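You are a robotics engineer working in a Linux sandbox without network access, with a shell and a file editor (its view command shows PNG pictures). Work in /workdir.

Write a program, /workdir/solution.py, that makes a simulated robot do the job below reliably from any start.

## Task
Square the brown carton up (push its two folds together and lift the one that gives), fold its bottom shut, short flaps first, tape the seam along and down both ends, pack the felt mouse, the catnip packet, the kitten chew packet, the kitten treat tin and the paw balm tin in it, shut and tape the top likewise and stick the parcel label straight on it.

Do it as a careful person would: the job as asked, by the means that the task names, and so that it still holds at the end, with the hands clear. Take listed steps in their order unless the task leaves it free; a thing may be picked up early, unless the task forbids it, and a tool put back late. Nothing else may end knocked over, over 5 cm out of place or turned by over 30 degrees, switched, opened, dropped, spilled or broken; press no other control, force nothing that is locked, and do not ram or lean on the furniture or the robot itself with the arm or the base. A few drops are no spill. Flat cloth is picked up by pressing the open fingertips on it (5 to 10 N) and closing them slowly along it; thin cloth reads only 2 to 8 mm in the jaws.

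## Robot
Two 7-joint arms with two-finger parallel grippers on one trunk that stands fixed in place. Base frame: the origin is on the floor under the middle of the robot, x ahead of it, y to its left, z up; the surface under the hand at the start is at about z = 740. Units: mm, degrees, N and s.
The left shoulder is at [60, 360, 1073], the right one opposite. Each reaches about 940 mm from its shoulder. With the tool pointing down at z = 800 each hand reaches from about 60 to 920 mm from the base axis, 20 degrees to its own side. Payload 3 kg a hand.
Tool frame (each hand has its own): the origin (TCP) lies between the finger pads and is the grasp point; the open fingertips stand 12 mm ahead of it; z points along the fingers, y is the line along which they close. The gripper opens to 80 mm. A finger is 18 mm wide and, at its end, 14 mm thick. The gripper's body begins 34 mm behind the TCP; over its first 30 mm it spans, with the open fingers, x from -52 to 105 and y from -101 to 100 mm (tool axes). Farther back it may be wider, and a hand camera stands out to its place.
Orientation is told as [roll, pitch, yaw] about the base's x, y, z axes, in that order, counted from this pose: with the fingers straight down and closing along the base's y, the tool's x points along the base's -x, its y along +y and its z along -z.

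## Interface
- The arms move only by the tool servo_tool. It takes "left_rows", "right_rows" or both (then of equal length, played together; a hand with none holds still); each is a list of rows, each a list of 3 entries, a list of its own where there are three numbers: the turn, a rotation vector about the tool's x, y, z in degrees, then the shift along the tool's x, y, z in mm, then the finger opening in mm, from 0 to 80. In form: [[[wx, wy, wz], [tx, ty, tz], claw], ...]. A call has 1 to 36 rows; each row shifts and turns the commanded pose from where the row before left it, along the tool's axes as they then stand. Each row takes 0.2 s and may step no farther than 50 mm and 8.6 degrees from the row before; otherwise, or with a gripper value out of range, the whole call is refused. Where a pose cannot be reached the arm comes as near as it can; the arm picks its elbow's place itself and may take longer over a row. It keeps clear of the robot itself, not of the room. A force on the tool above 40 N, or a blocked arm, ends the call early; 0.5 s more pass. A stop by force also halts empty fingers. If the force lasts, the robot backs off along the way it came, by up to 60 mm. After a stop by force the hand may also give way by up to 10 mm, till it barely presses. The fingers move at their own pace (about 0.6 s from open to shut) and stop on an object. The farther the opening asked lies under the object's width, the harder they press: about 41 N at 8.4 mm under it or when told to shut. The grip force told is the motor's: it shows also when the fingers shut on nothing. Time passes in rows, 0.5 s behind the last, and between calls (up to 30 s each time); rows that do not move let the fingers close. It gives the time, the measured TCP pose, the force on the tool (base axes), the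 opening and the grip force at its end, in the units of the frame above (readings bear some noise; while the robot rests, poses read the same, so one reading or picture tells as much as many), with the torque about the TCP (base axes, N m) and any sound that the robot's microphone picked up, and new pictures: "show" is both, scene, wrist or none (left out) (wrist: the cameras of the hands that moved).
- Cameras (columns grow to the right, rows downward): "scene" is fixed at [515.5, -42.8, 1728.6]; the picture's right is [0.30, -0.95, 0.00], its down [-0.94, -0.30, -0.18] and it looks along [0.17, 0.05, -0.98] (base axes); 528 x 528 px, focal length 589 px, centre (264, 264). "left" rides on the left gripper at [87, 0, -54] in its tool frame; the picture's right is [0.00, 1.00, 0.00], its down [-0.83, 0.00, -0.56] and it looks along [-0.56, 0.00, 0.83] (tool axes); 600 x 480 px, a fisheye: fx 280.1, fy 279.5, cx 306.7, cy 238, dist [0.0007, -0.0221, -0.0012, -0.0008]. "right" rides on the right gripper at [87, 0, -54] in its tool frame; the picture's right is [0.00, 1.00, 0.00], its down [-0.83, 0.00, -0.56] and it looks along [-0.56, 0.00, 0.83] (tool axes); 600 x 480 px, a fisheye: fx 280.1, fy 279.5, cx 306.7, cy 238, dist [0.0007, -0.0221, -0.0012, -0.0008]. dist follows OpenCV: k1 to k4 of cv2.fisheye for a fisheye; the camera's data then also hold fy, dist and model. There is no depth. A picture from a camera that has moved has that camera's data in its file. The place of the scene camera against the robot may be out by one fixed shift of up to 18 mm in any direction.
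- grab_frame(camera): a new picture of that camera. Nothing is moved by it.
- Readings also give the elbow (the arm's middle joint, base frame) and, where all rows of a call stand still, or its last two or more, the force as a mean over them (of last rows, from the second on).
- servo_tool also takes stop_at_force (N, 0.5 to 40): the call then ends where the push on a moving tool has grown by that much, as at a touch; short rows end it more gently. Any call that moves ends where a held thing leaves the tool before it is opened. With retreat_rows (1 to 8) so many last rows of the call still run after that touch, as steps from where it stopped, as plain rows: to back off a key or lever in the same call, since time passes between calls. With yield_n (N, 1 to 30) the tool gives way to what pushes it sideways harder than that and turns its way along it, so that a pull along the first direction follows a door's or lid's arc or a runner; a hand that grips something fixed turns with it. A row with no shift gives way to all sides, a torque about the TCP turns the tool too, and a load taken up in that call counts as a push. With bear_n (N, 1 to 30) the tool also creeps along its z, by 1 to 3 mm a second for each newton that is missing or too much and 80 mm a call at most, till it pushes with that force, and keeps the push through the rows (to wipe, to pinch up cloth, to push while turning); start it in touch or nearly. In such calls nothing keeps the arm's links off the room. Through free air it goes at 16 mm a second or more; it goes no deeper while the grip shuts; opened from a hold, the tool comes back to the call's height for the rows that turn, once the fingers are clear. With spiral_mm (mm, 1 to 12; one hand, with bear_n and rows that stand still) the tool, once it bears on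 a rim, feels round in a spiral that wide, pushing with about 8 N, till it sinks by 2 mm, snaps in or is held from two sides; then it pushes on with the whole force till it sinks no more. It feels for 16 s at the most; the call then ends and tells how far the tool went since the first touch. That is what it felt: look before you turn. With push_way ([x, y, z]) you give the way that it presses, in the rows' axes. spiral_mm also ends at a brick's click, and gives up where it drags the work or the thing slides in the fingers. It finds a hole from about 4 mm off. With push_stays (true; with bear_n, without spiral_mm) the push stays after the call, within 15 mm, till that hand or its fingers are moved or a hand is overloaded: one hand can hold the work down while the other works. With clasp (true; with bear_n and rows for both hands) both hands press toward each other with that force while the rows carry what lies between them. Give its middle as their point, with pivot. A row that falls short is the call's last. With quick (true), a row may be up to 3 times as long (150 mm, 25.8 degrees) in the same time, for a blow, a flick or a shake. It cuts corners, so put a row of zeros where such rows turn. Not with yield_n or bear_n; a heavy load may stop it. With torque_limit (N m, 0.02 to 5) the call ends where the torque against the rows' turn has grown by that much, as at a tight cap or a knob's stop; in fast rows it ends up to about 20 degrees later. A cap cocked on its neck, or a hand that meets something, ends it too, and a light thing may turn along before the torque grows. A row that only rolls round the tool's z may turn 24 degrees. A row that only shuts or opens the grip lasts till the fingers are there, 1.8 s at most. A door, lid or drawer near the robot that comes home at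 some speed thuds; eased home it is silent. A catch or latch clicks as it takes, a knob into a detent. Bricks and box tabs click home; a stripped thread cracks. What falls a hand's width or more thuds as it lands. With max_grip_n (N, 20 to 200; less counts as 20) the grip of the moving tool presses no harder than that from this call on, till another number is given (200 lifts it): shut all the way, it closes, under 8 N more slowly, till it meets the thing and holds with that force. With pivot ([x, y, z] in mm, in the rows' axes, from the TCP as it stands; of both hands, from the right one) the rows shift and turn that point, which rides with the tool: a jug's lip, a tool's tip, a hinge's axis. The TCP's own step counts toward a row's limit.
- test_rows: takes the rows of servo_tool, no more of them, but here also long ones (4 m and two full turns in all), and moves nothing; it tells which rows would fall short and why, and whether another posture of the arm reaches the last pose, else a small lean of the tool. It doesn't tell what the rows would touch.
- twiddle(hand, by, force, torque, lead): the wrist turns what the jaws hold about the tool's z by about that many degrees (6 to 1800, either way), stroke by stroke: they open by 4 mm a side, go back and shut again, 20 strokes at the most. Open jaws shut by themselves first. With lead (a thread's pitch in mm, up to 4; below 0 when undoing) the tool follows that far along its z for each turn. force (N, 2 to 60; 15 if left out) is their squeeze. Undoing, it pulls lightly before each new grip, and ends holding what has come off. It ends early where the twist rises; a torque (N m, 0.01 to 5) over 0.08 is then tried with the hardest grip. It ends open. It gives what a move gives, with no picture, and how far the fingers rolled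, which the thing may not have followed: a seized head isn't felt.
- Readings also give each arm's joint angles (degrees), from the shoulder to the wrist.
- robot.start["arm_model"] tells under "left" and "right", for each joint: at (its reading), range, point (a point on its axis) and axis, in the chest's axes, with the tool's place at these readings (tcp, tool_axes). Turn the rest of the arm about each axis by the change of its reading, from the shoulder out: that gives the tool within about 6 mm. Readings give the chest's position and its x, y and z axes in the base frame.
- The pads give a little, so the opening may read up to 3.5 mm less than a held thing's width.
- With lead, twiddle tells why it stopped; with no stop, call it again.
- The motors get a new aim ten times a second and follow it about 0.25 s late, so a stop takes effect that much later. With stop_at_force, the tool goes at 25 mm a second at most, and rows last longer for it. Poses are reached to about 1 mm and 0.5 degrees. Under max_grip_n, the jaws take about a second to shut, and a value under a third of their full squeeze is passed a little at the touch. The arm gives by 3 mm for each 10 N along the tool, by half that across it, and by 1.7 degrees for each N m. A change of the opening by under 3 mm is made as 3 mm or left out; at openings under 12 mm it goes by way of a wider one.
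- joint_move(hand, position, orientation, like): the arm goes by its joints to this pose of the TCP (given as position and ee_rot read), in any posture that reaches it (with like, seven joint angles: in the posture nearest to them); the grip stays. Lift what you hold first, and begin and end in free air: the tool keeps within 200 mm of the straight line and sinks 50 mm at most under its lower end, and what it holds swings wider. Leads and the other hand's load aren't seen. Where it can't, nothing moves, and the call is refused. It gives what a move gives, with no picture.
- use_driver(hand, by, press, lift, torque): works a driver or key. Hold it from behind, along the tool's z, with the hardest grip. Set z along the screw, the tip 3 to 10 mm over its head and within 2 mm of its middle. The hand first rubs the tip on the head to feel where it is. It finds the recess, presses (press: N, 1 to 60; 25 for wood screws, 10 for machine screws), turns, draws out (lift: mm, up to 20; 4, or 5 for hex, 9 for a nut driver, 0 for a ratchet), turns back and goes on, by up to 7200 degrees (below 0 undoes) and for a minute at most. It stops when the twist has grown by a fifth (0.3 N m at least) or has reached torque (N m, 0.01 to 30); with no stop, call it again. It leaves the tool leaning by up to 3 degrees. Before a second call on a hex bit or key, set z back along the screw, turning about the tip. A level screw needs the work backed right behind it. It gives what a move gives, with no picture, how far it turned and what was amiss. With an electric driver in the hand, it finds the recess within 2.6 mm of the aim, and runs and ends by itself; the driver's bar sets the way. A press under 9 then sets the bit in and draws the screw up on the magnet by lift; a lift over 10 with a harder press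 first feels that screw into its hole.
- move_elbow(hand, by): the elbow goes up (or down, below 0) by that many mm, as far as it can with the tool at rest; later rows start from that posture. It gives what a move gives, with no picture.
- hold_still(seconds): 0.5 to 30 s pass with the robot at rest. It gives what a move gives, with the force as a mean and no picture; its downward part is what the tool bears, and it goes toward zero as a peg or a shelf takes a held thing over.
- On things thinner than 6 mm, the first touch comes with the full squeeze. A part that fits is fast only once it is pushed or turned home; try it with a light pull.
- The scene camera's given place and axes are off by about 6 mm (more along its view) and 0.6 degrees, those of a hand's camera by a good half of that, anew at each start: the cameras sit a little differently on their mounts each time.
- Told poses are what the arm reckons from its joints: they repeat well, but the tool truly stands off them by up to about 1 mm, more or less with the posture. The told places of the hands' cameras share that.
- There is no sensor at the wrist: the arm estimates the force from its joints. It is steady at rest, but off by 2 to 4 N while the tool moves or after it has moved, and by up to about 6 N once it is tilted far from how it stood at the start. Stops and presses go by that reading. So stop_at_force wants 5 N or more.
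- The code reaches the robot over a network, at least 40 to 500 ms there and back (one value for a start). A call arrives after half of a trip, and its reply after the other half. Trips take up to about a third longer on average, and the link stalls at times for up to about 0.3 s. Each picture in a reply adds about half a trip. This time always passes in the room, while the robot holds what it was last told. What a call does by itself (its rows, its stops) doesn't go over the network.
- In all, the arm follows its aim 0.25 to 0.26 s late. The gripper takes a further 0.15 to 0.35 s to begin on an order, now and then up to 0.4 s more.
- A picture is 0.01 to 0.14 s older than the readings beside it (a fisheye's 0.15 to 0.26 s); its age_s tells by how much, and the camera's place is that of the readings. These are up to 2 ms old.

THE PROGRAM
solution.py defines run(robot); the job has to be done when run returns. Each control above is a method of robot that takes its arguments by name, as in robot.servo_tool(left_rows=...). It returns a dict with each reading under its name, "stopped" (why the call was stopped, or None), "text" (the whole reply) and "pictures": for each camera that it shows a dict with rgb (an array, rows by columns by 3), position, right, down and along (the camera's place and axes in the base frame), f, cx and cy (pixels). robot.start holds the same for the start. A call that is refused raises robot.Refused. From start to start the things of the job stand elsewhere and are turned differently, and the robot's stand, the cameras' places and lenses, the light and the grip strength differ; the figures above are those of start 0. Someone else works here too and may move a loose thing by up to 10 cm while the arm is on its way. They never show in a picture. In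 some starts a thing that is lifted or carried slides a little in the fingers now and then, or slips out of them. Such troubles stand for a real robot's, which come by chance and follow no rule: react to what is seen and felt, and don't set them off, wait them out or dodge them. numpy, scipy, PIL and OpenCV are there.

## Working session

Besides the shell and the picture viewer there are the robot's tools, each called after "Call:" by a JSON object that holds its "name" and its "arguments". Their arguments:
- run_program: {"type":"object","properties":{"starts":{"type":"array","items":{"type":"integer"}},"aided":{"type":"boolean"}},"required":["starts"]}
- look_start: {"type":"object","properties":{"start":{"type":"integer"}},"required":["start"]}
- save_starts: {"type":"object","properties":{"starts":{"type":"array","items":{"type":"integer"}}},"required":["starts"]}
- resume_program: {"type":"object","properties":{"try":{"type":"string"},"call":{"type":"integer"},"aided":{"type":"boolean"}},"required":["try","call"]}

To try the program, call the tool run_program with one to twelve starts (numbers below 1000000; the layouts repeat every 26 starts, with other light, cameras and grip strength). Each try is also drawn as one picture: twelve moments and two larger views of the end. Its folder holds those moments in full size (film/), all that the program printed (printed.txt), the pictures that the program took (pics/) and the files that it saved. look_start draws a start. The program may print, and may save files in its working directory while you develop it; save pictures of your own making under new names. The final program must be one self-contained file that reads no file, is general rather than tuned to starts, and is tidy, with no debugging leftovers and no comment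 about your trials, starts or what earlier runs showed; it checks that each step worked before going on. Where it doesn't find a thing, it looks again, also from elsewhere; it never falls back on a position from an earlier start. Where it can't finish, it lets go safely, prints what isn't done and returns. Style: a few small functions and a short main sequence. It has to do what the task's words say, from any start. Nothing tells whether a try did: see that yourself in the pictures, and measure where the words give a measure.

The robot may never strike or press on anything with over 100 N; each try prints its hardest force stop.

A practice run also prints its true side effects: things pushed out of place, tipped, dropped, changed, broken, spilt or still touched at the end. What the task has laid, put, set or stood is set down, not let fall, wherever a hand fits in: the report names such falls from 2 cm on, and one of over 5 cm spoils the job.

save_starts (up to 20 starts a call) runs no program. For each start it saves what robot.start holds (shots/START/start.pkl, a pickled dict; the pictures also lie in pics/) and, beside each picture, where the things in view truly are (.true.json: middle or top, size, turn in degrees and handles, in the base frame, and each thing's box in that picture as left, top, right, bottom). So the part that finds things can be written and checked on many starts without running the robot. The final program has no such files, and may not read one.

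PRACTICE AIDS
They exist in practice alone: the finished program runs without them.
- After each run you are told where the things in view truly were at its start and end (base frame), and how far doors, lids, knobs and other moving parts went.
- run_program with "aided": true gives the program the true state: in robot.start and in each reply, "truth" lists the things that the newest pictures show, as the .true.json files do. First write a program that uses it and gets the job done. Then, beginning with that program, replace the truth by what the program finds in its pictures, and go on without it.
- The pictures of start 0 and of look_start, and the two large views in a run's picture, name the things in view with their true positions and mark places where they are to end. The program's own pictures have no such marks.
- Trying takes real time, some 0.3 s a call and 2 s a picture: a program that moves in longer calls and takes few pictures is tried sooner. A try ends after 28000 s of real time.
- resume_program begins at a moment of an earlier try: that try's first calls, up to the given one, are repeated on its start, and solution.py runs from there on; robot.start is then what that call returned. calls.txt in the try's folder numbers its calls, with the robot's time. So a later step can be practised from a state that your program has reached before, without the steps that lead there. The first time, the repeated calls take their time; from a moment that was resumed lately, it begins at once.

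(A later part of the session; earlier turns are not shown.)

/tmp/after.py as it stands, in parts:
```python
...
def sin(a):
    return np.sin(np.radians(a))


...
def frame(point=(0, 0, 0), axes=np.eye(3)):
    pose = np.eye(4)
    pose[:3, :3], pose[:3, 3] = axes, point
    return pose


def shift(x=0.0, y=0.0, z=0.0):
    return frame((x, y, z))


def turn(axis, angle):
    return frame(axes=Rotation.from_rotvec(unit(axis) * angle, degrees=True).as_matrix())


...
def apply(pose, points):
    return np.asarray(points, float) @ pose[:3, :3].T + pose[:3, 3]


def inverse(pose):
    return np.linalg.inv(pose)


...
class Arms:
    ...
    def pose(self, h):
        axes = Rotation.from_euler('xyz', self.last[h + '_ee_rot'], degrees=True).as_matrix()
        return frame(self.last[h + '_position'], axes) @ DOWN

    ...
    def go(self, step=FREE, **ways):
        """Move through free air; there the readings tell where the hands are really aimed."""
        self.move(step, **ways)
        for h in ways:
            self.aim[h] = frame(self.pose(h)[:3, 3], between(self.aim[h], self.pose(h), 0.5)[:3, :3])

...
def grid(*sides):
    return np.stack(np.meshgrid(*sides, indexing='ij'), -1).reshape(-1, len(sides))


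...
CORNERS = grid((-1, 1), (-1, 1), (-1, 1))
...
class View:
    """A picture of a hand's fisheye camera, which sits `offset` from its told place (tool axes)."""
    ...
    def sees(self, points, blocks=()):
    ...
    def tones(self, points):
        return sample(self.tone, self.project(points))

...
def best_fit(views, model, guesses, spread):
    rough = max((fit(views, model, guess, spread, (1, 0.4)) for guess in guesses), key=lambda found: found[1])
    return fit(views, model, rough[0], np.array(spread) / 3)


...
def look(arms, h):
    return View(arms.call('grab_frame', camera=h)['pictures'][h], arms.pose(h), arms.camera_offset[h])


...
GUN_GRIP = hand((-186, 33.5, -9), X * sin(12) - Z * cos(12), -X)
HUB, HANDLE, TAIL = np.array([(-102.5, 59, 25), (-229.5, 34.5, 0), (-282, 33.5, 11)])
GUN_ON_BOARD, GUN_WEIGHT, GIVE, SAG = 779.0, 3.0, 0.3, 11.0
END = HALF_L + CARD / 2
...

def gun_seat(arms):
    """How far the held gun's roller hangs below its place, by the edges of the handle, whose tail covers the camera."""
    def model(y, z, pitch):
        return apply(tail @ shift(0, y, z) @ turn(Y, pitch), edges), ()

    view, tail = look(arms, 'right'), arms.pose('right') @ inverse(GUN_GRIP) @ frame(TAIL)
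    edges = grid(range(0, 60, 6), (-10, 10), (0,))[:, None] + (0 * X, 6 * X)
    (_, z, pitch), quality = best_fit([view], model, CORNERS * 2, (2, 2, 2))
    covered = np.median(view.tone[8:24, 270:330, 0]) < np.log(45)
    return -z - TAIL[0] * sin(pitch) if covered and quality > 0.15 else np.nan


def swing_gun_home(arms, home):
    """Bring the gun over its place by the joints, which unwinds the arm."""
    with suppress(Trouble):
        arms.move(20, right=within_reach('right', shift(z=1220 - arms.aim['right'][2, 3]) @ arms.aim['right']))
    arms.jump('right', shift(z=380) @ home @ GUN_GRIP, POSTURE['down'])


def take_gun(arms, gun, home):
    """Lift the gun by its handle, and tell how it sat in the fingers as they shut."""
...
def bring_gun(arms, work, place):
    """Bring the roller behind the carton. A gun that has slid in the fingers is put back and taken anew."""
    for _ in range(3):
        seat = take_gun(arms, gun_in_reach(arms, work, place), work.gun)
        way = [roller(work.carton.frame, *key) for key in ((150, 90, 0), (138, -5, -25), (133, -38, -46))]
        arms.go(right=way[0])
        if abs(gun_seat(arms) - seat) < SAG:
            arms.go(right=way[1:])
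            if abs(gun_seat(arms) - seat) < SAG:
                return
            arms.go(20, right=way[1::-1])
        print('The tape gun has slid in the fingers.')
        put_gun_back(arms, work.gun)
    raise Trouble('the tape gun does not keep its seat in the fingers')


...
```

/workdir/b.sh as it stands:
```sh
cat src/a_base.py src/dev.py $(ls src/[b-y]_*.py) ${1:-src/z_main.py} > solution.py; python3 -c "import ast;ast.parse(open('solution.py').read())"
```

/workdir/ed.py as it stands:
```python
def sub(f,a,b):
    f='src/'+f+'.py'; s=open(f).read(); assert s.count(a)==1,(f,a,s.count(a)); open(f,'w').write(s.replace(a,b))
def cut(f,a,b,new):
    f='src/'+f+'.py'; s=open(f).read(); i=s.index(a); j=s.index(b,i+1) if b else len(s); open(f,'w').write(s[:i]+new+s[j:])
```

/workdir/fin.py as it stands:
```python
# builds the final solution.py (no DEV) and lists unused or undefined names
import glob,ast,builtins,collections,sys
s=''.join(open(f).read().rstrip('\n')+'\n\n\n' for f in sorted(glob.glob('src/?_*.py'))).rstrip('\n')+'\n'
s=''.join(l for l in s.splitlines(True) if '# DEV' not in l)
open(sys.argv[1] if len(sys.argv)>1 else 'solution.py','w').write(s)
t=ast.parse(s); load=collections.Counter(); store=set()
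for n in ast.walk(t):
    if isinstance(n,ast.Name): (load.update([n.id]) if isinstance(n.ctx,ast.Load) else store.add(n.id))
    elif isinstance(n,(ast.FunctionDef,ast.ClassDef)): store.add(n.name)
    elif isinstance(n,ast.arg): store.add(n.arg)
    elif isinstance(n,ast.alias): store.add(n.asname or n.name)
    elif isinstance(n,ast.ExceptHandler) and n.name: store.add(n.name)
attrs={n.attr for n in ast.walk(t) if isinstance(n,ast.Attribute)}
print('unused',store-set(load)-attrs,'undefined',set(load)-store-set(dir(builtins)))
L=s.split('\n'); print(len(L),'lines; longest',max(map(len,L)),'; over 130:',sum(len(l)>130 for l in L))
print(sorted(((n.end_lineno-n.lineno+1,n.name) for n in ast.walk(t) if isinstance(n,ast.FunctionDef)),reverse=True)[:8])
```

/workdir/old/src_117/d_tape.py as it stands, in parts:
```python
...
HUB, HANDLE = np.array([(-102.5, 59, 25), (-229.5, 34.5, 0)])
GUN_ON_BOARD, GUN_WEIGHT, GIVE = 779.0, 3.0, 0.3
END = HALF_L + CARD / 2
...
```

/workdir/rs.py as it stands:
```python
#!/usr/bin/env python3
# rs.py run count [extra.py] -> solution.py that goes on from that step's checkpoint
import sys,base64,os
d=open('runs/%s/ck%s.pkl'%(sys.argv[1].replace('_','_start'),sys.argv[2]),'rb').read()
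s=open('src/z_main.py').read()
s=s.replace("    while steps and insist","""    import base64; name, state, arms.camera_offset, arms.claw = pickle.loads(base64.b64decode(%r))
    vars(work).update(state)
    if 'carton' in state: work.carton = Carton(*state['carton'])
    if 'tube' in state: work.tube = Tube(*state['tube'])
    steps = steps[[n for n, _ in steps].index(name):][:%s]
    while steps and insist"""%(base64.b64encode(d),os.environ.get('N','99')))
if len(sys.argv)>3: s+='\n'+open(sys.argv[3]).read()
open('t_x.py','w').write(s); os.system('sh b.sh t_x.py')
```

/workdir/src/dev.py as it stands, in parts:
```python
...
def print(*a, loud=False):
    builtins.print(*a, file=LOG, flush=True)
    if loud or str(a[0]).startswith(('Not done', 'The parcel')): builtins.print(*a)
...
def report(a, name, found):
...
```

```bash
cd /workdir && cat > e1.py <<'EOF'
from ed import *
cut('d_tape','def gun_seat','def swing_gun_home','''def gun_seat(arms):
    """How far the held gun's roller sags, going by the handle's edges, and how much of its place the handle fills."""
    def model(y, z, pitch):
        return apply(tail @ shift(0, y, z) @ turn(Y, pitch), edges), ()

    view, tail = look(arms, 'right'), arms.pose('right') @ inverse(GUN_GRIP) @ frame(TAIL)
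    edges = grid(range(0, 60, 6), (-10, 10), (0,))[:, None] + (0 * X, 6 * X)
    (y, z, pitch), _ = best_fit([view], model, CORNERS * 2, (2, 2, 2))
    points = apply(tail, grid(range(-4, 25), (-7, 0, 7), (0,)))
    red, _, blue = view.tones(points)[view.sees(points)].T
    seat = np.array([-z - TAIL[0] * sin(pitch), np.mean(red < np.maximum(blue - 0.25, np.log(30)))])
    report(arms, 'seat', np.array([y, z, pitch, seat[0], 100 * seat[1]]))  # DEV
    return seat


def keeps_seat(arms, seat):
    return (np.abs(gun_seat(arms) - seat) < (11, 0.2)).all()


''')
sub('d_tape','GUN_ON_BOARD, GUN_WEIGHT, GIVE, SAG = 779.0, 3.0, 0.3, 11.0','GUN_ON_BOARD, GUN_WEIGHT, GIVE = 779.0, 3.0, 0.3')
sub('d_tape','''        if abs(gun_seat(arms) - seat) < SAG:
            arms.go(right=way[1:])
            if abs(gun_seat(arms) - seat) < SAG:
''','''        if keeps_seat(arms, seat):
            arms.go(right=way[1:])
            if keeps_seat(arms, seat):
''')
EOF
python3 e1.py && python3 fin.py /tmp/after.py && cat > k50.py <<'EOF'
import sys; from lp import *
exec(open('/tmp/after.py').read())
np.set_printoptions(precision=2,suppress=True,linewidth=220)
for f in sys.argv[1:]:
    d=lp(f); look=lambda a,h: View(d['pics']['right'],d['poses']['right'],d['offset']['right'])
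    print(f[5:],gun_seat(SimpleNamespace(pose=lambda h:d['poses']['right'])))
EOF
python3 k50.py runs/122*/v*.pkl; grep -h "STEP.*\(mouse\|catnip\)" runs/118_start100[16]/log.txt; sed -i "s/^s=s.replace(\"    while/s=s.replace('range(7)','range(%s)'%os.environ.get('T','7'))\n&/" rs.py; n=$(grep -h "STEP.*mouse" runs/118_start1001/log.txt | sed 's/STEP #\([0-9]*\).*/\1/'); T=2 N=1 python3 rs.py 118_1001 $n
```

```text
unused {'_', '__init__'} undefined set()
1636 lines; longest 120 ; over 130: 0
[(26, 'pick'), (26, 'move'), (26, 'edge_profiles'), (23, 'shut_long_flaps'), (23, 'lay_on_end_wall'), (22, 'stick_label'), (22, 'spot_good'), (22, 'put_in')]
122_start1007/v001_gripped.pkl [-3.72  1.  ]
122_start1007/v002_l60.pkl [1.62 0.33]
122_start1007/v003_l290.pkl [18.27  0.32]
122_start1007/v004_up.pkl [28.79  0.32]
122_start1007/v005_wall.pkl [19.61  0.33]
STEP #188 t=405 pack the felt mouse
STEP #220 t=466 pack the catnip packet
STEP #191 t=412 pack the felt mouse
STEP #225 t=475 pack the catnip packet
```

Call:
{"name": "resume_program", "arguments": {"try": "117_start1001", "call": 210, "aided": true}}

```text
start 1001: the program ran to its end; ended at 515 s after 39 calls; force stops 0; side effects: none; picture: runs/123_start1001/film.png
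truly, at the start (base frame, mm): brown carton middle [694.0, -104.0, 742.0], turned -99.0 degrees; felt mouse middle [667.0, 128.0, 762.0], turned 0.0 degrees; brown carton inside top [655.0, -97.0, 828.0], turned -99.0 degrees; catnip packet middle [842.0, 268.0, 766.0], turned -88.0 degrees; kitten chew packet middle [758.0, 270.0, 767.0], turned -93.0 degrees; kitten treat tin middle [842.0, 148.0, 771.0], turned -90.0 degrees; paw balm tin middle [762.0, 170.0, 764.0], turned -90.0 degrees; parcel label middle [589.0, 252.0, 825.0], turned -90.0 degrees; label feeder middle [615.0, 252.0, 787.0], turned -90.0 degrees; goods board middle [706.0, 210.0, 745.0], turned -90.0 degrees; brown carton back bottom flap middle [578.0, -257.0, 752.0], turned to 0.0 degrees (shut 90.0, open 0.0); brown carton front bottom flap middle [606.0, -89.0, 742.0], turned to 0.0 degrees (shut 90.0, open 0.0); brown carton back wall middle [666.0, -271.0, 752.0], turned to 178.0 degrees (shut 90.0, open 0.0); brown carton left bottom flap middle [614.0, -65.0, 749.0], turned to 0.0 degrees (shut 90.0, open 0.0); brown carton right bottom flap middle [578.0, -282.0, 745.0], turned to -0.0 degrees (shut 90.0, open 0.0); brown carton left wall middle [698.0, -79.0, 749.0], turned to 2.0 degrees (shut 90.0, open 0.0)
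truly, at the end (base frame, mm): brown carton middle [555.0, -198.0, 787.0], turned 160.0 degrees; felt mouse middle [628.0, 159.0, 762.0], turned 3.0 degrees; catnip packet middle [842.0, 268.0, 766.0], turned -88.0 degrees; kitten chew packet middle [758.0, 270.0, 767.0], turned -93.0 degrees; kitten treat tin middle [842.0, 148.0, 771.0], turned -90.0 degrees; paw balm tin middle [762.0, 170.0, 764.0], turned -90.0 degrees; parcel label middle [589.0, 252.0, 825.0], turned -90.0 degrees; brown carton front top flap middle [555.0, -197.0, 876.0], turned to 0.5 degrees (shut 90.0, open 0.0); brown carton left top flap middle [686.0, -153.0, 872.0], turned to 0.0 degrees (shut 90.0, open 0.0); label feeder middle [615.0, 252.0, 787.0], turned -90.0 degrees; tea towel middle [450.0, 652.0, 882.0], its own corners [[283.0, 765.0, 880.0], [285.0, 761.0, 882.0], [292.0, 762.0, 883.0], [296.0, 762.0, 886.0]], 27% lying open; blue tape gun middle [759.0, -502.0, 779.0], turned 19.0 degrees; brown carton left wall middle [686.0, -153.0, 787.0], turned to 87.7 degrees (shut 90.0, open 0.0); brown carton right top flap middle [476.0, -77.0, 872.0], turned to 0.1 degrees (shut 90.0, open 0.0); tape gun board middle [760.0, -500.0, 745.0], turned -74.0 degrees; goods board middle [706.0, 210.0, 745.0], turned -90.0 degrees
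truly, parts that move: brown carton back bottom flap turns from 90 (shut) to 0 (open) degrees: 0 at the start, -36.3 to 90.3 on the way, 90.1 at the end; brown carton front bottom flap turns from 90 (shut) to 0 (open) degrees: 0 at the start, -1.5 to 90.3 on the way, 90.1 at the end; brown carton back wall turns from 90 (shut) to 0 (open) degrees: 178 at the start, 45 to 178 on the way, 92.3 at the end; brown carton left bottom flap turns from 90 (shut) to 0 (open) degrees: 0 at the start, 0 to 91.5 on the way, 89.9 at the end; brown carton right bottom flap turns from 90 (shut) to 0 (open) degrees: -0 at the start, -0 to 91.3 on the way, 89.9 at the end; brown carton left wall turns from 90 (shut) to 0 (open) degrees: 2 at the start, 2 to 135 on the way, 87.7 at the end; brown carton right top flap turns from 90 (shut) to 0 (open) degrees: -0 at the start, -0 to 0.1 on the way, 0.1 at the end; brown carton right wall turns from 90 (shut) to 0 (open) degrees: 2 at the start, 2 to 135 on the way, 87.7 at the end
FAILED #8 t=465 a pose was out of reach | move:187 < go:192 < hover_at:1459 < hover:1482 < home_in:485 < pick:1485 < pack:1567
FAILED #31 t=504 a pose was out of reach | move:187 < go:192 < hover_at:1459 < hover:1482 < home_in:485 < pick:1485 < pack:1567
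Not done: pack the felt mouse.
```

```bash
cd /workdir && cut -c1-260 runs/123*/log.txt; n=$(grep -h "STEP.*catnip" runs/118_start1006/log.txt | sed 's/STEP #\([0-9]*\).*/\1/'); T=1 N=1 python3 rs.py 118_1006 $n
```

```text
STEP #0 t=449 pack the felt mouse
SEE 1 #5 t=459 felt mouse [648.  159.6   4.1] q0.16 err [20.   0.6] 
   choice [180 -30   0 -30] -10 [648.  159.6 775. ] 25
   #8 NOTE left hand out of reach, approached as far as the arm can: row 1 (row 1: the arm is stretched; short by 3.0 mm and 1.0 degrees)
FAILED #8 t=465 a pose was out of reach | move:187 < go:192 < hover_at:1459 < hover:1482 < home_in:485 < pick:1485 < pack:1567
end #8 t=465 l[702.2 133.3 985. ] F[2.5 2.  1.7] w52 q[ 16  65  17  27 -16 119  -3] r[ 640.1 -479.7 1080.6] F[ 0.9  1.  -0.2] w0 q[  -3    7   -9  108    1   65 -102]
SEE 2 #11 t=465 failed None q0.00 err  
While trying to pack the felt mouse: a pose was out of reach.
   #16 NOTE left hand out of reach, approached as far as the arm can: row 1 (row 1: the arm is stretched; short by 16.0 mm and 0.0 degrees)
STEP #17 t=477 pack the felt mouse
SEE 3 #20 t=485 carton [ 581.5 -114.2  -19.    -2.2   -1.7   -1.    -1.3  -29.8] q0.20 err [0.6 0.9 1.  0.4] bt-29 fb90 ft0 lb89 lt0 rt0 
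   packed
   in box felt mouse 0
SEE 4 #23 t=491 carton [ 581.9 -114.6  -19.1   -2.1   -1.7   -0.5   -0.6  -30.5] q0.17 err [0.9 0.6 0.9 0.6] bb90 bt-29 fb90 ft0 lb89 lt0 rt0 
   packed
   in box felt mouse 0
SEE 5 #28 t=498 felt mouse [647.9 159.9   4.4] q0.15 err [19.9  0.9] 
   choice [180 -30   0 -30] -10 [647.9 159.9 775. ] 25
   #31 NOTE left hand out of reach, approached as far as the arm can: row 1 (row 1: the arm is stretched; short by 4.0 mm and 0.0 degrees)
FAILED #31 t=504 a pose was out of reach | move:187 < go:192 < hover_at:1459 < hover:1482 < home_in:485 < pick:1485 < pack:1567
end #31 t=504 l[701.6 133.4 984.3] F[1.3 0.3 3.3] w50 q[ 20  64   3  28  -5 118  -5] r[ 639.6 -480.  1079.4] F[1.5 0.2 0.2] w14 q[  -4    7   -8  108    1   65 -102]
SEE 6 #34 t=504 failed None q0.00 err  
While trying to pack the felt mouse: a pose was out of reach.
   #38 NOTE left hand out of reach, approached as far as the arm can: row 1 (row 1: the arm is stretched; short by 16.0 mm and 0.0 degrees)
Not done: pack the felt mouse.
```

Call:
{"name": "resume_program", "arguments": {"try": "117_start1006", "call": 241, "aided": true}}

```text
start 1006: the program ran to its end; ended at 544 s after 21 calls; force stops 0; side effects: none; picture: runs/124_start1006/film.png
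truly, at the start (base frame, mm): brown carton middle [647.0, -37.0, 742.0], turned -98.0 degrees; felt mouse middle [661.0, 173.0, 762.0], turned 0.0 degrees; brown carton inside top [608.0, -32.0, 828.0], turned -98.0 degrees; catnip packet middle [836.0, 313.0, 766.0], turned -88.0 degrees; kitten chew packet middle [752.0, 315.0, 767.0], turned -93.0 degrees; kitten treat tin middle [836.0, 193.0, 771.0], turned -90.0 degrees; paw balm tin middle [756.0, 215.0, 764.0], turned -90.0 degrees; parcel label middle [583.0, 297.0, 825.0], turned -90.0 degrees; tea towel middle [450.0, 702.0, 882.0], its own corners [[283.0, 815.0, 880.0], [285.0, 811.0, 882.0], [292.0, 812.0, 883.0], [296.0, 812.0, 886.0]], 27% lying open; ironing board middle [350.0, 700.0, 439.0], turned 0.0 degrees; brown carton back wall middle [623.0, -205.0, 752.0], turned to 178.0 degrees (shut 90.0, open 0.0); brown carton back bottom flap middle [535.0, -193.0, 752.0], turned to 0.0 degrees (shut 90.0, open 0.0); brown carton right bottom flap middle [535.0, -218.0, 745.0], turned to -0.0 degrees (shut 90.0, open 0.0); brown carton back top flap middle [711.0, -218.0, 752.0], turned to 0.0 degrees (shut 90.0, open 0.0); brown carton left wall middle [650.0, -12.0, 749.0], turned to 2.0 degrees (shut 90.0, open 0.0); brown carton front bottom flap middle [559.0, -25.0, 742.0], turned to 0.0 degrees (shut 90.0, open 0.0)
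truly, at the end (base frame, mm): brown carton middle [563.0, -197.0, 787.0], turned 161.0 degrees; catnip packet middle [810.0, 298.0, 766.0], turned -87.0 degrees; kitten chew packet middle [752.0, 315.0, 767.0], turned -93.0 degrees; kitten treat tin middle [836.0, 193.0, 771.0], turned -90.0 degrees; paw balm tin middle [756.0, 215.0, 764.0], turned -90.0 degrees; parcel label middle [583.0, 297.0, 825.0], turned -90.0 degrees; brown carton front top flap middle [563.0, -197.0, 876.0], turned to -0.6 degrees (shut 90.0, open 0.0); label feeder middle [609.0, 297.0, 787.0], turned -90.0 degrees; brown carton left top flap middle [694.0, -149.0, 872.0], turned to -0.0 degrees (shut 90.0, open 0.0); blue tape gun middle [765.0, -448.0, 779.0], turned 1.0 degrees; goods board middle [700.0, 255.0, 745.0], turned -90.0 degrees; brown carton right top flap middle [481.0, -77.0, 872.0], turned to -1.3 degrees (shut 90.0, open 0.0); brown carton left wall middle [694.0, -149.0, 787.0], turned to 87.7 degrees (shut 90.0, open 0.0); tape gun board middle [771.0, -449.0, 745.0], turned -92.0 degrees; tea towel middle [450.0, 702.0, 882.0], its own corners [[283.0, 815.0, 880.0], [285.0, 811.0, 882.0], [292.0, 812.0, 883.0], [296.0, 812.0, 886.0]], 27% lying open; brown carton left bottom flap middle [653.0, -137.0, 746.0], turned to 89.8 degrees (shut 90.0, open 0.0)
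truly, parts that move: brown carton back wall turns from 90 (shut) to 0 (open) degrees: 178 at the start, 45 to 178 on the way, 92.3 at the end; brown carton back bottom flap turns from 90 (shut) to 0 (open) degrees: 0 at the start, -34.7 to 90.3 on the way, 90.1 at the end; brown carton right bottom flap turns from 90 (shut) to 0 (open) degrees: -0 at the start, -0 to 91.9 on the way, 89.9 at the end; brown carton back top flap turns from 90 (shut) to 0 (open) degrees: 0 at the start, -35 to 7 on the way, -29.3 at the end; brown carton left wall turns from 90 (shut) to 0 (open) degrees: 2 at the start, 2 to 135 on the way, 87.7 at the end; brown carton front bottom flap turns from 90 (shut) to 0 (open) degrees: 0 at the start, -1.5 to 90.3 on the way, 90.1 at the end; brown carton left top flap turns from 90 (shut) to 0 (open) degrees: 0 at the start, 0 to 0 on the way, -0 at the end; brown carton left bottom flap turns from 90 (shut) to 0 (open) degrees: 0 at the start, 0 to 91.8 on the way, 89.8 at the end
FAILED #12 t=530 the hand met something on its way to the catnip packet | pick:1494 < pack:1567
Not done: pack the catnip packet.
```

```bash
cd /workdir && cut -c1-260 runs/124*/log.txt
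```

```text
STEP #0 t=508 pack the catnip packet
SEE 1 #5 t=516 catnip packet [809.2 297.4 -88.5] q0.26 err [-0.8 -0.6] (0, 809, 297, -89, 0.26, 0.7) (0, 835, 192, -41, 0.25, 0.6) 
   choice [180   0   0   0] 11 [809.2 297.4 782. ] 32
SEE 2 #9 t=523 catnip packet [809.3 298.7 -87.3] q0.30 err [-0.7  0.7] (0, 809, 299, -87, 0.3, 0.7) (0, 809, 299, -87, 0.3, 0.7) 
   choice [180   0   0   0] 11 [809.3 298.7 782. ] 32
FAILED #12 t=530 the hand met something on its way to the catnip packet | pick:1494 < pack:1567
end #12 t=530 l[808.1 307.  796.2] F[0.1 1.3 2. ] w65 q[ -5  58  13  71 -14  53 -77] r[ 640.2 -480.4 1079.3] F[-1.4  0.2 -0.9] w0 q[  -3    8   -9  108    1   65 -102]
SEE 3 #15 t=530 failed None q0.00 err  
While trying to pack the catnip packet: the hand met something on its way to the catnip packet.
Not done: pack the catnip packet.
```

```bash
cd /workdir && ls && cat src/e_pack.py
```

```text
b.sh
dev
e1.py
e10.py
e2.py
e3.py
e4.py
e5.py
e6.py
e7.py
e8.py
e9.py
ed.py
ev.py
fin.py
fit1.py
g1.py
g10.py
g11.py
g2.py
g3.pkl
g3.py
g4.py
g5.py
g6.py
g7.py
g8.py
g9.py
h1.py
h2.py
h3.py
k.py
k1.py
k11.py
k12.py
k13.py
k14.py
k15.py
k16.py
k17.py
k18.py
k19.py
k2.py
k20.py
k21.py
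k22.py
k23.py
k24.py
k25.py
k26.py
k27.py
k28.py
k29.py
k3.py
k30.py
k31.py
k32.py
k33.py
k4.py
k40.py
k41.py
k42.py
k43.py
k44.py
k45.py
k5.py
k50.py
k6.py
k7.py
k8.py
k9.py
kin.py
layouts.pkl
log.txt
lp.py
m.py
old
pics
pv.py
replay.py
rs.py
runs
shots
solution.py
src
start0
t1.py
t_drop.py
t_l.py
t_main.py
t_pack.py
t_peek.py
t_rec.py
t_seat.py
t_sq.py
t_tape.py
t_v.py
t_x.py
t_y.py
t_y_094.py
t_z.py
tab.py
tab2.py
tab3.py
tv.sh
v
vis.py
x_b.py
x_in.py
x_near.py
x_t.py
# The goods. A thing's frame lies in the middle of its top, x along its length. It goes into one of two rows
# in the carton, where the hand holds it at a pitch and a lean, and may then be pushed along that row.
Good = namedtuple('Good', 'name shape colour length width height grip_along grip_depth squeeze '
                          'row pitch lean push_to top', defaults=[None])
PINK, GREEN, ORANGE = ((0.14, 0.28), (0.6, 0.62)), ((-2, -0.5), (-0.34, 0.2)), ((0.18, -1), (0.6, -0.1))
PURPLE, YELLOW = ((-0.1, 0.6), (0.35, 2)), ((-0.3, -2), (0.1, -0.38))
GOODS = (Good('felt mouse', 'soft', PINK, 68, 28, 25, 0, 8, 28, -1, 0, 0, 58),
         Good('catnip packet', 'block', GREEN, 84, 44, 32, 8, 5, 4, -1, 0, 26, -58),
         Good('kitten chew packet', 'block', ORANGE, 74, 50, 34, 7, 6, 4, -1, 8, 0, 0),
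         Good('kitten treat tin', 'round', PURPLE, 50, 50, 42, 3, 11, 5, 1, 12, 25, -52),
         Good('paw balm tin', 'round', YELLOW, 42, 42, 28, 3, 7, 5, 1, 12, 0, 0))
BOARD, FLOOR = 750.0, -84.5
PACKING_PLACE, RIGHT_ASIDE = PLACE @ shift(z=RIM_UPRIGHT), hand((640, -480, 1080), -Z, -Y)
LOOKOUTS = [hand(place, -Z, camera) for place, camera in (
    ((760, 250, 990), -X), ((620, 130, 990), Y), ((820, 300, 990), X), ((560, 330, 1020), X), ((720, 440, 990), Y),
    ((700, 380, 990), -Y), ((740, 0, 1020), -X), ((760, 0, 1020), X))]


def goods_board(label):
    return label @ shift(117, -42, -90), (170, 110, 15)


def good_block(good):
    return good.top @ shift(z=-good.height / 2), np.array([good.length, good.width, good.height]) / 2


def good_model(good, z, eye, x, y, yaw):
    middle, half = good_block(good._replace(top=level(x, y, z, yaw)))
    if good.shape == 'block':
        return solid((middle, half))
    radius, end, lying = half[0] + 0.5, half.min(), good.width < good.length
    middle = middle @ turn(X, 90 * lying)
    middle = middle @ turn(Z, np.angle(apply(inverse(middle), eye) @ (1, 1j, 0), deg=True))
    lid = (end - 8, radius) if lying else (end, radius - 2)
    rings = [ring(middle @ shift(z=z), size, 30) for z, size in ((end, radius + 0.5), lid, (-end, radius))]
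    sides = apply(middle, grid((0,), (-radius, radius), (-end, end))).reshape(2, 2, 3)
    return np.vstack(rings + [sides]), [(middle, (radius * cos(a) - 1, radius * sin(a) - 1, end)) for a in (15, 45, 75)]


def fit_good(view, good, guess, base):
    """The thing near a guess, how well its edges fit there and how much of it shows its colour."""
    offsets = (grid((-15, 0, 15), (-15, 0, 15), (0, 90)) if good.shape == 'block'
               else grid((0,), (0,), range(0, 360, 15)) if good.width < good.height else grid((-8, 8), (-8, 8), (0,)))
    model = partial(good_model, good, base + good.height, view.place)
    (x, y, yaw), quality = best_fit([view], model, around(guess, offsets), (6, 6, 7))
    good = good._replace(top=level(x, y, base + good.height, yaw))
    middle, half = good_block(good)
    return good, quality, view.shows(good.colour, apply(middle, half * grid(*[np.linspace(-0.7, 0.7, 5)] * 3))).mean()


def spot_good(view, good, label):
    """The thing as it stands, or lies on its side, on its board or on the table. The mouse is told by its colour alone.

    As glare may hide a colour, a thing that was seen before is also sought where it was then."""
    patches = [(patch, base) for base in (BOARD, TABLE)
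               for patch in view.patches(good.colour, base + 0.6 * good.height)[:6]
               if patch[0] > 465 and -300 < patch[1] < 510 and patch[3] < 130
               and np.linalg.norm(patch[:2] - view.place[:2]) < 360
               and (gap([(*patch[:2], TABLE)], [goods_board(label)]) < 0) == (base == BOARD)]
    if good.shape == 'soft':
        return next((good._replace(top=level(*patch[:2], base + good.height, patch[2]))
                     for patch, base in patches if 55 < patch[3] < 85 and 20 < patch[4] < 40), None)
    if good.top is not None:
        patches.append((spot(good.top), good.top[2, 3] - good.height))
    best, least = None, 0.12
    for way in (good, good._replace(width=good.height, height=good.width)):
        for patch, base in patches:
            seen, quality, share = fit_good(view, way, patch[:3], base)
            quality *= (1 if share > 0.33 else 0.7 * (good.top is not None)) * (0.85 if way.width < way.height else 1)
            FITS.append((int(way.width < way.height), *np.round(spot(seen.top)).astype(int).tolist(), round(float(quality), 2), round(float(share), 1)))  # DEV
            if quality > least:
                best, least = seen, quality
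    QUALITY[0] = least  # DEV
    return best


def things_about(arms, goods, label):
    """The blocks of the label's feeder and of those goods that the left hand sees."""
    view = look(arms, 'left')
    seen = [spot_good(view, good, label) for good in goods]
    return [good_block(good) for good in seen if good] + [(label, (60, 42, 8)), feeder_model(*spot(label))[1][1]]


def carton_blocks(box):
    return [(box, (114, 89, 93)), (box @ shift(y=HALF_W) @ turn(X, OPEN[3]) @ shift(z=45), (112, 10, 45))]


@cache
def swept(opening):
    """The outline of the hand on its way to the tool's origin."""
    return np.vstack([hand_outline(shift(z=-back), opening) for back in (0, 18, 45, 85, 130)])


def strain(pose):
    """How awkward a pose is for the left arm."""
    twist = abs((heading(pose) + 50) % 360 - 180)
    folded = max(0, 340 - np.linalg.norm(apply(pose, -337 * Z) - SHOULDER['left']))
    stretched = max(overreach('left', pose @ shift(z=-back)) for back in (0, 45))
    return twist / 20 + 5 * max(0, twist - 150) + 10 * stretched + folded


def grip_pose(good, yaw, askew, roll=0, pitch=0):
    middle = good.top @ turn(Z, yaw) @ shift(good.grip_along, 0, -good.grip_depth)
    return middle @ turn(Z, askew) @ turn(X, roll) @ turn(Y, pitch) @ hand((0, 0, 0), -Z, X)


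def choose_grip(good, blocks):
    """The grip that is in reach, keeps the hand clear and is least askew: its pose, its opening and its clearance."""
    def cost(angles):
        grip = grip_pose(good, *angles)
        outline = apply(grip, swept(opening(angles[1])))
        return (10 * max(0, 7 - gap(outline, blocks)) + np.linalg.norm(angles[1:] - (0, 0, good.pitch))
                + 200 * (outline[:, 2].min() < good.top[2, 3] - good.height) + strain(grip))

    def opening(askew):
        return min(80, good.width + 22 + abs(askew) / 2 * (good.shape != 'soft'))

    if good.length == good.width:
        choices = grid(range(0, 360, 15), (0,), (-14, -7, 0, 7, 14), range(-42, 43, 6))
    else:
        choices = grid((0, 180), range(-30, 31, 10), range(-25, 26, 5), (-40, -30, -20, -10, 0, 12, 20, 28, 40))
        blocks = blocks + [good_block(good)] * (good.shape != 'soft')
    best = min(choices, key=cost)
    grip, wide = within_reach('left', grip_pose(good, *best), 7), opening(best[1])
    print('   choice', best, round(gap(apply(grip, swept(wide)), blocks)), good.top[:3, 3], good.height)  # DEV
    return grip, wide, gap(apply(grip, swept(wide)), blocks)


def on_way(points, way):
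    return np.vstack([points + part * way for part in (0, 0.25, 0.5, 0.75, 1)])


def pushes(good, blocks):
    """The pushes that bring a thing to where the hand gets round it: their cost, the hand's first pose and its way."""
    def cost(way):
        return (np.linalg.norm(way) / 10 + 5 * max(0, 7 - max(gap(outline + way, blocks) for outline in grips))
                + max(0, 5 - gap(on_way(rim, way), blocks)) + 2 * max(0, abs(good.top[0, 3] + way[0] - 690) - 140))

    grips = [apply(grip_pose(good, yaw, askew), swept(good.width + 22)) for yaw in (0, 180) for askew in (-20, 0, 20)]
    size = good.length, good.width, 7 - good.height
    rim = apply(good.top, grid(np.linspace(-0.5, 0.5, 5), (-0.4, 0, 0.4), (1,)) * size)
    for side, slant in grid(range(0, 360, 90), (-24, -12, 0, 12, 24)):
        track = good.top @ turn(Z, side + slant)
        price, far = min((cost(far * track[:3, 0]) + abs(slant) / 5, far) for far in range(24, 133, 12))
        back = np.hypot(good.length * cos(side + slant), good.width * sin(side + slant)) / 2 + 26
        behind, push = track @ shift(-back, 0, 10 - good.height), (far + 12) * track[:3, 0]
        for yaw, askew, lean in grid(range(0, 360, 90), (-12, 0, 12), range(-32, 33, 8)) if price < 50 else ():
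            start = behind @ turn(Z, yaw + askew) @ turn(Y, lean) @ hand((0, 0, 0), -Z, X, TIP)
            room = gap(np.vstack([on_way(hand_outline(start, 0), way) for way in (push, 120 * Z)]), blocks)
            if room > 0:
                yield price + 8 * max(0, 7 - room) + strain(start) / 4 + abs(askew) / 4 + abs(lean) / 12, start, push


def push_clear(arms, good, blocks):
    """Push a thing that the hand cannot get round into the open, with shut fingers. Tells if there was a way."""
    plans = list(pushes(good, blocks))
    if not plans:
        return False
    _, start, push = min(plans, key=lambda plan: plan[0])
    print('   push', _, push, heading(start), start[:3, 2], gap(np.vstack([on_way(hand_outline(start, 0), way) for way in (push, 120 * Z)]), blocks))  # DEV
    arms.nudge(left=max(0, 990 - arms.aim['left'][2, 3]) * Z)
    arms.travel('left', shift(z=220) @ start, 0)
    arms.go(20, left=shift(z=70) @ start)
    arms.move(6, feel=7, left=start)
    show(arms, 'behind %s' % start[:3, 3], ('left',), q=True)  # DEV
    arms.move(5, feel=8, left=frame(push) @ arms.aim['left'])
    show(arms, 'pushed', ('left',), q=True)  # DEV
    arms.go(20, left=[frame(z * Z - 4 * unit(push)) @ arms.aim['left'] for z in (0, 220)])
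    return True


def place_away_from(good, blocks):
    """A place for the carton that leaves room round a thing."""
    def cost(way):
        room = gap([good.top[:3, 3] - way], carton_blocks(PACKING_PLACE)[:1])
        return np.linalg.norm(way) / 5 - min(room, 110) + 5 * max(0, 12 - gap(foot + way, blocks))

    foot = apply(PACKING_PLACE, grid(np.linspace(-114, 114, 7), (-89, 0, 89), (FLOOR,)))
    return frame(min(grid(range(0, 101, 10), range(-100, 61, 10), (0,)), key=cost)) @ PACKING_PLACE


def drag_carton(arms, work, goal):
    """The right hand slides the open carton by its right flap. Tells if there was need to."""
    def at_flap(box, z):
        return box @ hand((3, -HALF_W, z))

    if is_at(work.carton.frame, goal, 30):
        return False
    arms.nudge(25, left=max(0, 220 - arms.aim['left'][1, 3]) * Y)
    arms.travel('right', at_flap(work.carton.frame, 160), 40)
    box = see_box(arms, work.carton.frame, OPEN, ('right',)).frame
    arms.go(right=at_flap(box, 115))
    if arms.move(10, feel=8, right=at_flap(box, 60)) or not 1 < arms.jaws('right', 0, grip=200) < 7:
        raise Trouble('the flap is not in the fingers')
    arms.move(6, angle=2, right=[at_flap(box, 62), at_flap(goal, 62), at_flap(goal, 60)])
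    show(arms, 'dragged', q=True)  # DEV
    arms.jaws('right', 40)
    arms.go(right=at_flap(goal, 160))
    work.carton = see_box(arms, goal, OPEN, ('right',))._replace(skew=None)
    arms.travel('right', RIGHT_ASIDE)
    return True


def search(arms, good, label):
    for place in LOOKOUTS:
        arms.travel('left', place, 80)
        seen = spot_good(look(arms, 'left'), good, label)
        report(arms, good.name, seen and seen.top)  # DEV
        if seen:
            return seen
    raise Trouble('the %s cannot be found' % good.name)


def low_way(good, grip, box, blocks):
    """A clear way over the carton that only rises beside it, as a hard thing that falls from high up tumbles far."""
    def beside(height):
        return along(box, y=195 - 30 * good.row) @ inside(box, good, height)

    middle, half = good_block(good)
    underside = apply(inverse(grip) @ middle, grid((-1, 0, 1), (-1, 1), (-1,)) * half)
    outline = np.vstack([hand_outline(frame(), good.width), underside])
    for back in (60, 85, 110, 130) if good.shape != 'soft' else ():
        start = grip @ shift(z=-back)
        way = [start, *way_round('left', start, beside((start - box)[2, 3])), beside(130), inside(box, good, 150)]
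        poses = [between(a, b, part) for a, b in zip(way, way[1:]) for part in np.linspace(0, 1, 16)]
        if all(gap(apply(pose, outline), blocks) > 10 and not overreach('left', pose) for pose in poses):
            print('   low way', back)  # DEV
            return way
    return []


def hover_at(arms, good, blocks):
    """Bring the hand over a thing. Gives the grip, whether it keeps clear of the blocks, and the way up from it."""
    grip, opening, room = choose_grip(good, blocks)
    now, above = arms.aim['left'], within_reach('left', grip @ shift(z=-130))
    high = shift(min(0, 790 - above[0, 3]), 0, 985 - above[2, 3]) @ above
    if np.linalg.norm(swing(inverse(above) @ now)) + np.linalg.norm((above - now)[:3, 3]) > 40:
        arms.nudge(left=max(0, 970 - now[2, 3]) * Z + min(0, 790 - now[0, 3]) * X)
        arms.travel('left', high, opening)
    arms.go(left=(above if room > 2.5 else high, opening))
    return grip, room > 2.5, [above, high]


def grasp(arms, good):
    """Shut the jaws gently; if they meet nothing, the thing may lie on its other side."""
    for width in (good.width, good.height):
        if not arms.holds('left') or arms.claw['left'] > good.width:
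            arms.jaws('left', max(0, width - good.squeeze), grip=20)
    print('   grip', arms.width('left'), arms.last['left_grip_force'])  # DEV
    if not arms.holds('left') or arms.width('left') > max(good.width, good.height) + 6:
        raise Trouble('the %s is not well in the fingers' % good.name)


def pick(arms, work, good, others):
    """Take the thing up, making room round it if need be, and tell how it lay."""
    def blocks():
        return others + carton_blocks(work.carton.frame)

    def see(seen):
        return find(arms, good.name, lambda views: spot_good(views[0], seen, work.label), ('left',))

    def hover(seen):
        return hover_at(arms, seen, blocks())

    for tries_left in (3, 2, 1, 0):
        seen = home_in(search(arms, good, work.label), hover, see, lambda seen: seen.top)
        grip, clear, way_up = hover(seen)
        if clear or not tries_left:
            break
        if not (drag_carton(arms, work, place_away_from(seen, others)) or push_clear(arms, seen, blocks())):
            break
    if clear:
        arms.go(left=grip @ shift(z=-45))
    if arms.move(12, feel=10, left=[grip] if clear else [way_up[0], grip]):
        raise Trouble('the hand met something on its way to the ' + good.name)
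    grasp(arms, seen)
    arms.move(10, left=grip @ shift(z=-40))
    arms.move(25, left=low_way(seen, grip, work.carton.frame, blocks()) or way_up)
    return seen


def inside(box, good, height, lean=0.0, x=0.0):
    """The hand in a thing's row. It only fits in lengthwise and in the middle, its camera over the other row."""
    y = good.row * (22.5 + 0.85 * good.pitch) + np.interp(height, (12, 27, 36), (0, 4, 10))
    tilt = turn(Y, lean) @ shift(z=-67) @ turn(X, good.row * good.pitch)
    return box @ shift(x, y, height + 67 * cos(lean)) @ tilt @ hand((0, 0, 0), -Z, -good.row * Y)


def put_in(arms, good, box):
    """Lower the thing till it stands, and let go. If it touches too soon, it is tried once more after a new look."""
    below = (good.height - good.grip_depth) * cos(good.lean) + good.width / 2 * sin(good.lean)
    rest, x = FLOOR + max(26 if good.row < 0 else 31, below), 0 if good.lean else 4
    arms.travel('left', inside(box, good, 150), step=25)
    for highest in (rest + 12, -10):
        box = unless_moved(box, see_box(arms, box, OPEN, ('left',)).frame)
        way = [inside(box, good, height) for height in (130, 60, 36, 27, 12, 0)]
        leaning = [inside(box, good, max(-20, rest + 22), good.lean), inside(box, good, rest + 12, good.lean, x)]
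        arms.go(left=way[0])
        if not arms.move(12, feel=8, left=way[1:] + leaning):
            arms.move(2, feel=5, left=inside(box, good, rest, good.lean, x))
        show(arms, 'rest %.1f' % (rest + box[2, 3]), ('left',), q=True)  # DEV
        if not arms.holds('left'):
            raise Trouble('the %s has slipped' % good.name)
        if (arms.pose('left') - box)[2, 3] < highest:
            arms.jaws('left', max(good.width, arms.width('left')) + 8)
            arms.move(20, left=inside(box, good, max(-20, rest + 26), good.lean))
            return box
        way_up = [pose for pose in way[::-1] if pose[2, 3] > arms.aim['left'][2, 3]]
        arms.move(15, left=way_up + [inside(box, good, 150)])
        box = see_box(arms, box, OPEN, ('left',)).frame
    raise Trouble('the %s does not go into the carton' % good.name)


def make_room(arms, good, box):
    """Put the shut fingers down beside the thing, and push it to its end of the carton by opening them."""
    opening, (lean, first, last) = 2 * (abs(good.push_to) - 18), (26, 0, 4) if good.push_to > 0 else (0, 4, -4)
    arms.move(left=[(inside(box, good, -15, lean, first), 0)] * 2)
    if not arms.move(8, feel=8, left=inside(box, good, FLOOR + 29, lean, first)):
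        sweep = [(inside(box, good, FLOOR + 29, lean * (1 - part), first + (last - first) * part), part * opening)
                 for part in np.linspace(0.1, 1, 10)]
        arms.move(left=sweep)
        show(arms, 'swept', ('left',), q=True)  # DEV
        arms.move(left=(inside(box, good, FLOOR + 29), opening - 20))


def lies_in(arms, work, good):
    """Look into the carton from above the thing's own row, then from above the other, and tell if it is there."""
    for row in (good.row, -good.row):
        arms.travel('left', inside(work.carton.frame, good._replace(row=row), 150), 80)
        work.carton = see_box(arms, work.carton.frame, OPEN, ('left',))._replace(skew=None)
        packed(arms, work.carton.frame)  # DEV
        points = apply(work.carton.frame, grid(range(-110, 111, 2), range(-85, 86, 2), (FLOOR + good.height,)))
        area = 4 * look(arms, 'left').shows(good.colour, points, points).sum()
        print('   in box', good.name, area)  # DEV
        if area > 180:
            return True
    return False


def pack(good, arms, work):
    arms.go(right=RIGHT_ASIDE)
    if good.name in work.touched and lies_in(arms, work, good):
        return
    work.touched.add(good.name)
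    arms.travel('left', LOOKOUTS[0], 80)
    others = things_about(arms, [other for other in GOODS if other.name not in work.touched], work.label)
    beside_table = (shift(0, 420, -35) @ work.label, (500, 200, 100))
    good = pick(arms, work, good, others + [goods_board(shift(z=-2) @ work.label), gun_board(work.gun), beside_table])
    drag_carton(arms, work, PACKING_PLACE)
    box = put_in(arms, good, work.carton.frame)
    if good.push_to:
        make_room(arms, good, box)
    arms.move(20, left=[inside(box, good, height) for height in (-15, 0, 12, 27, 36, 60)])
    arms.move(left=inside(box, good, 150))
    if not lies_in(arms, work, good):
        raise Trouble('the %s is not in the carton' % good.name)
```

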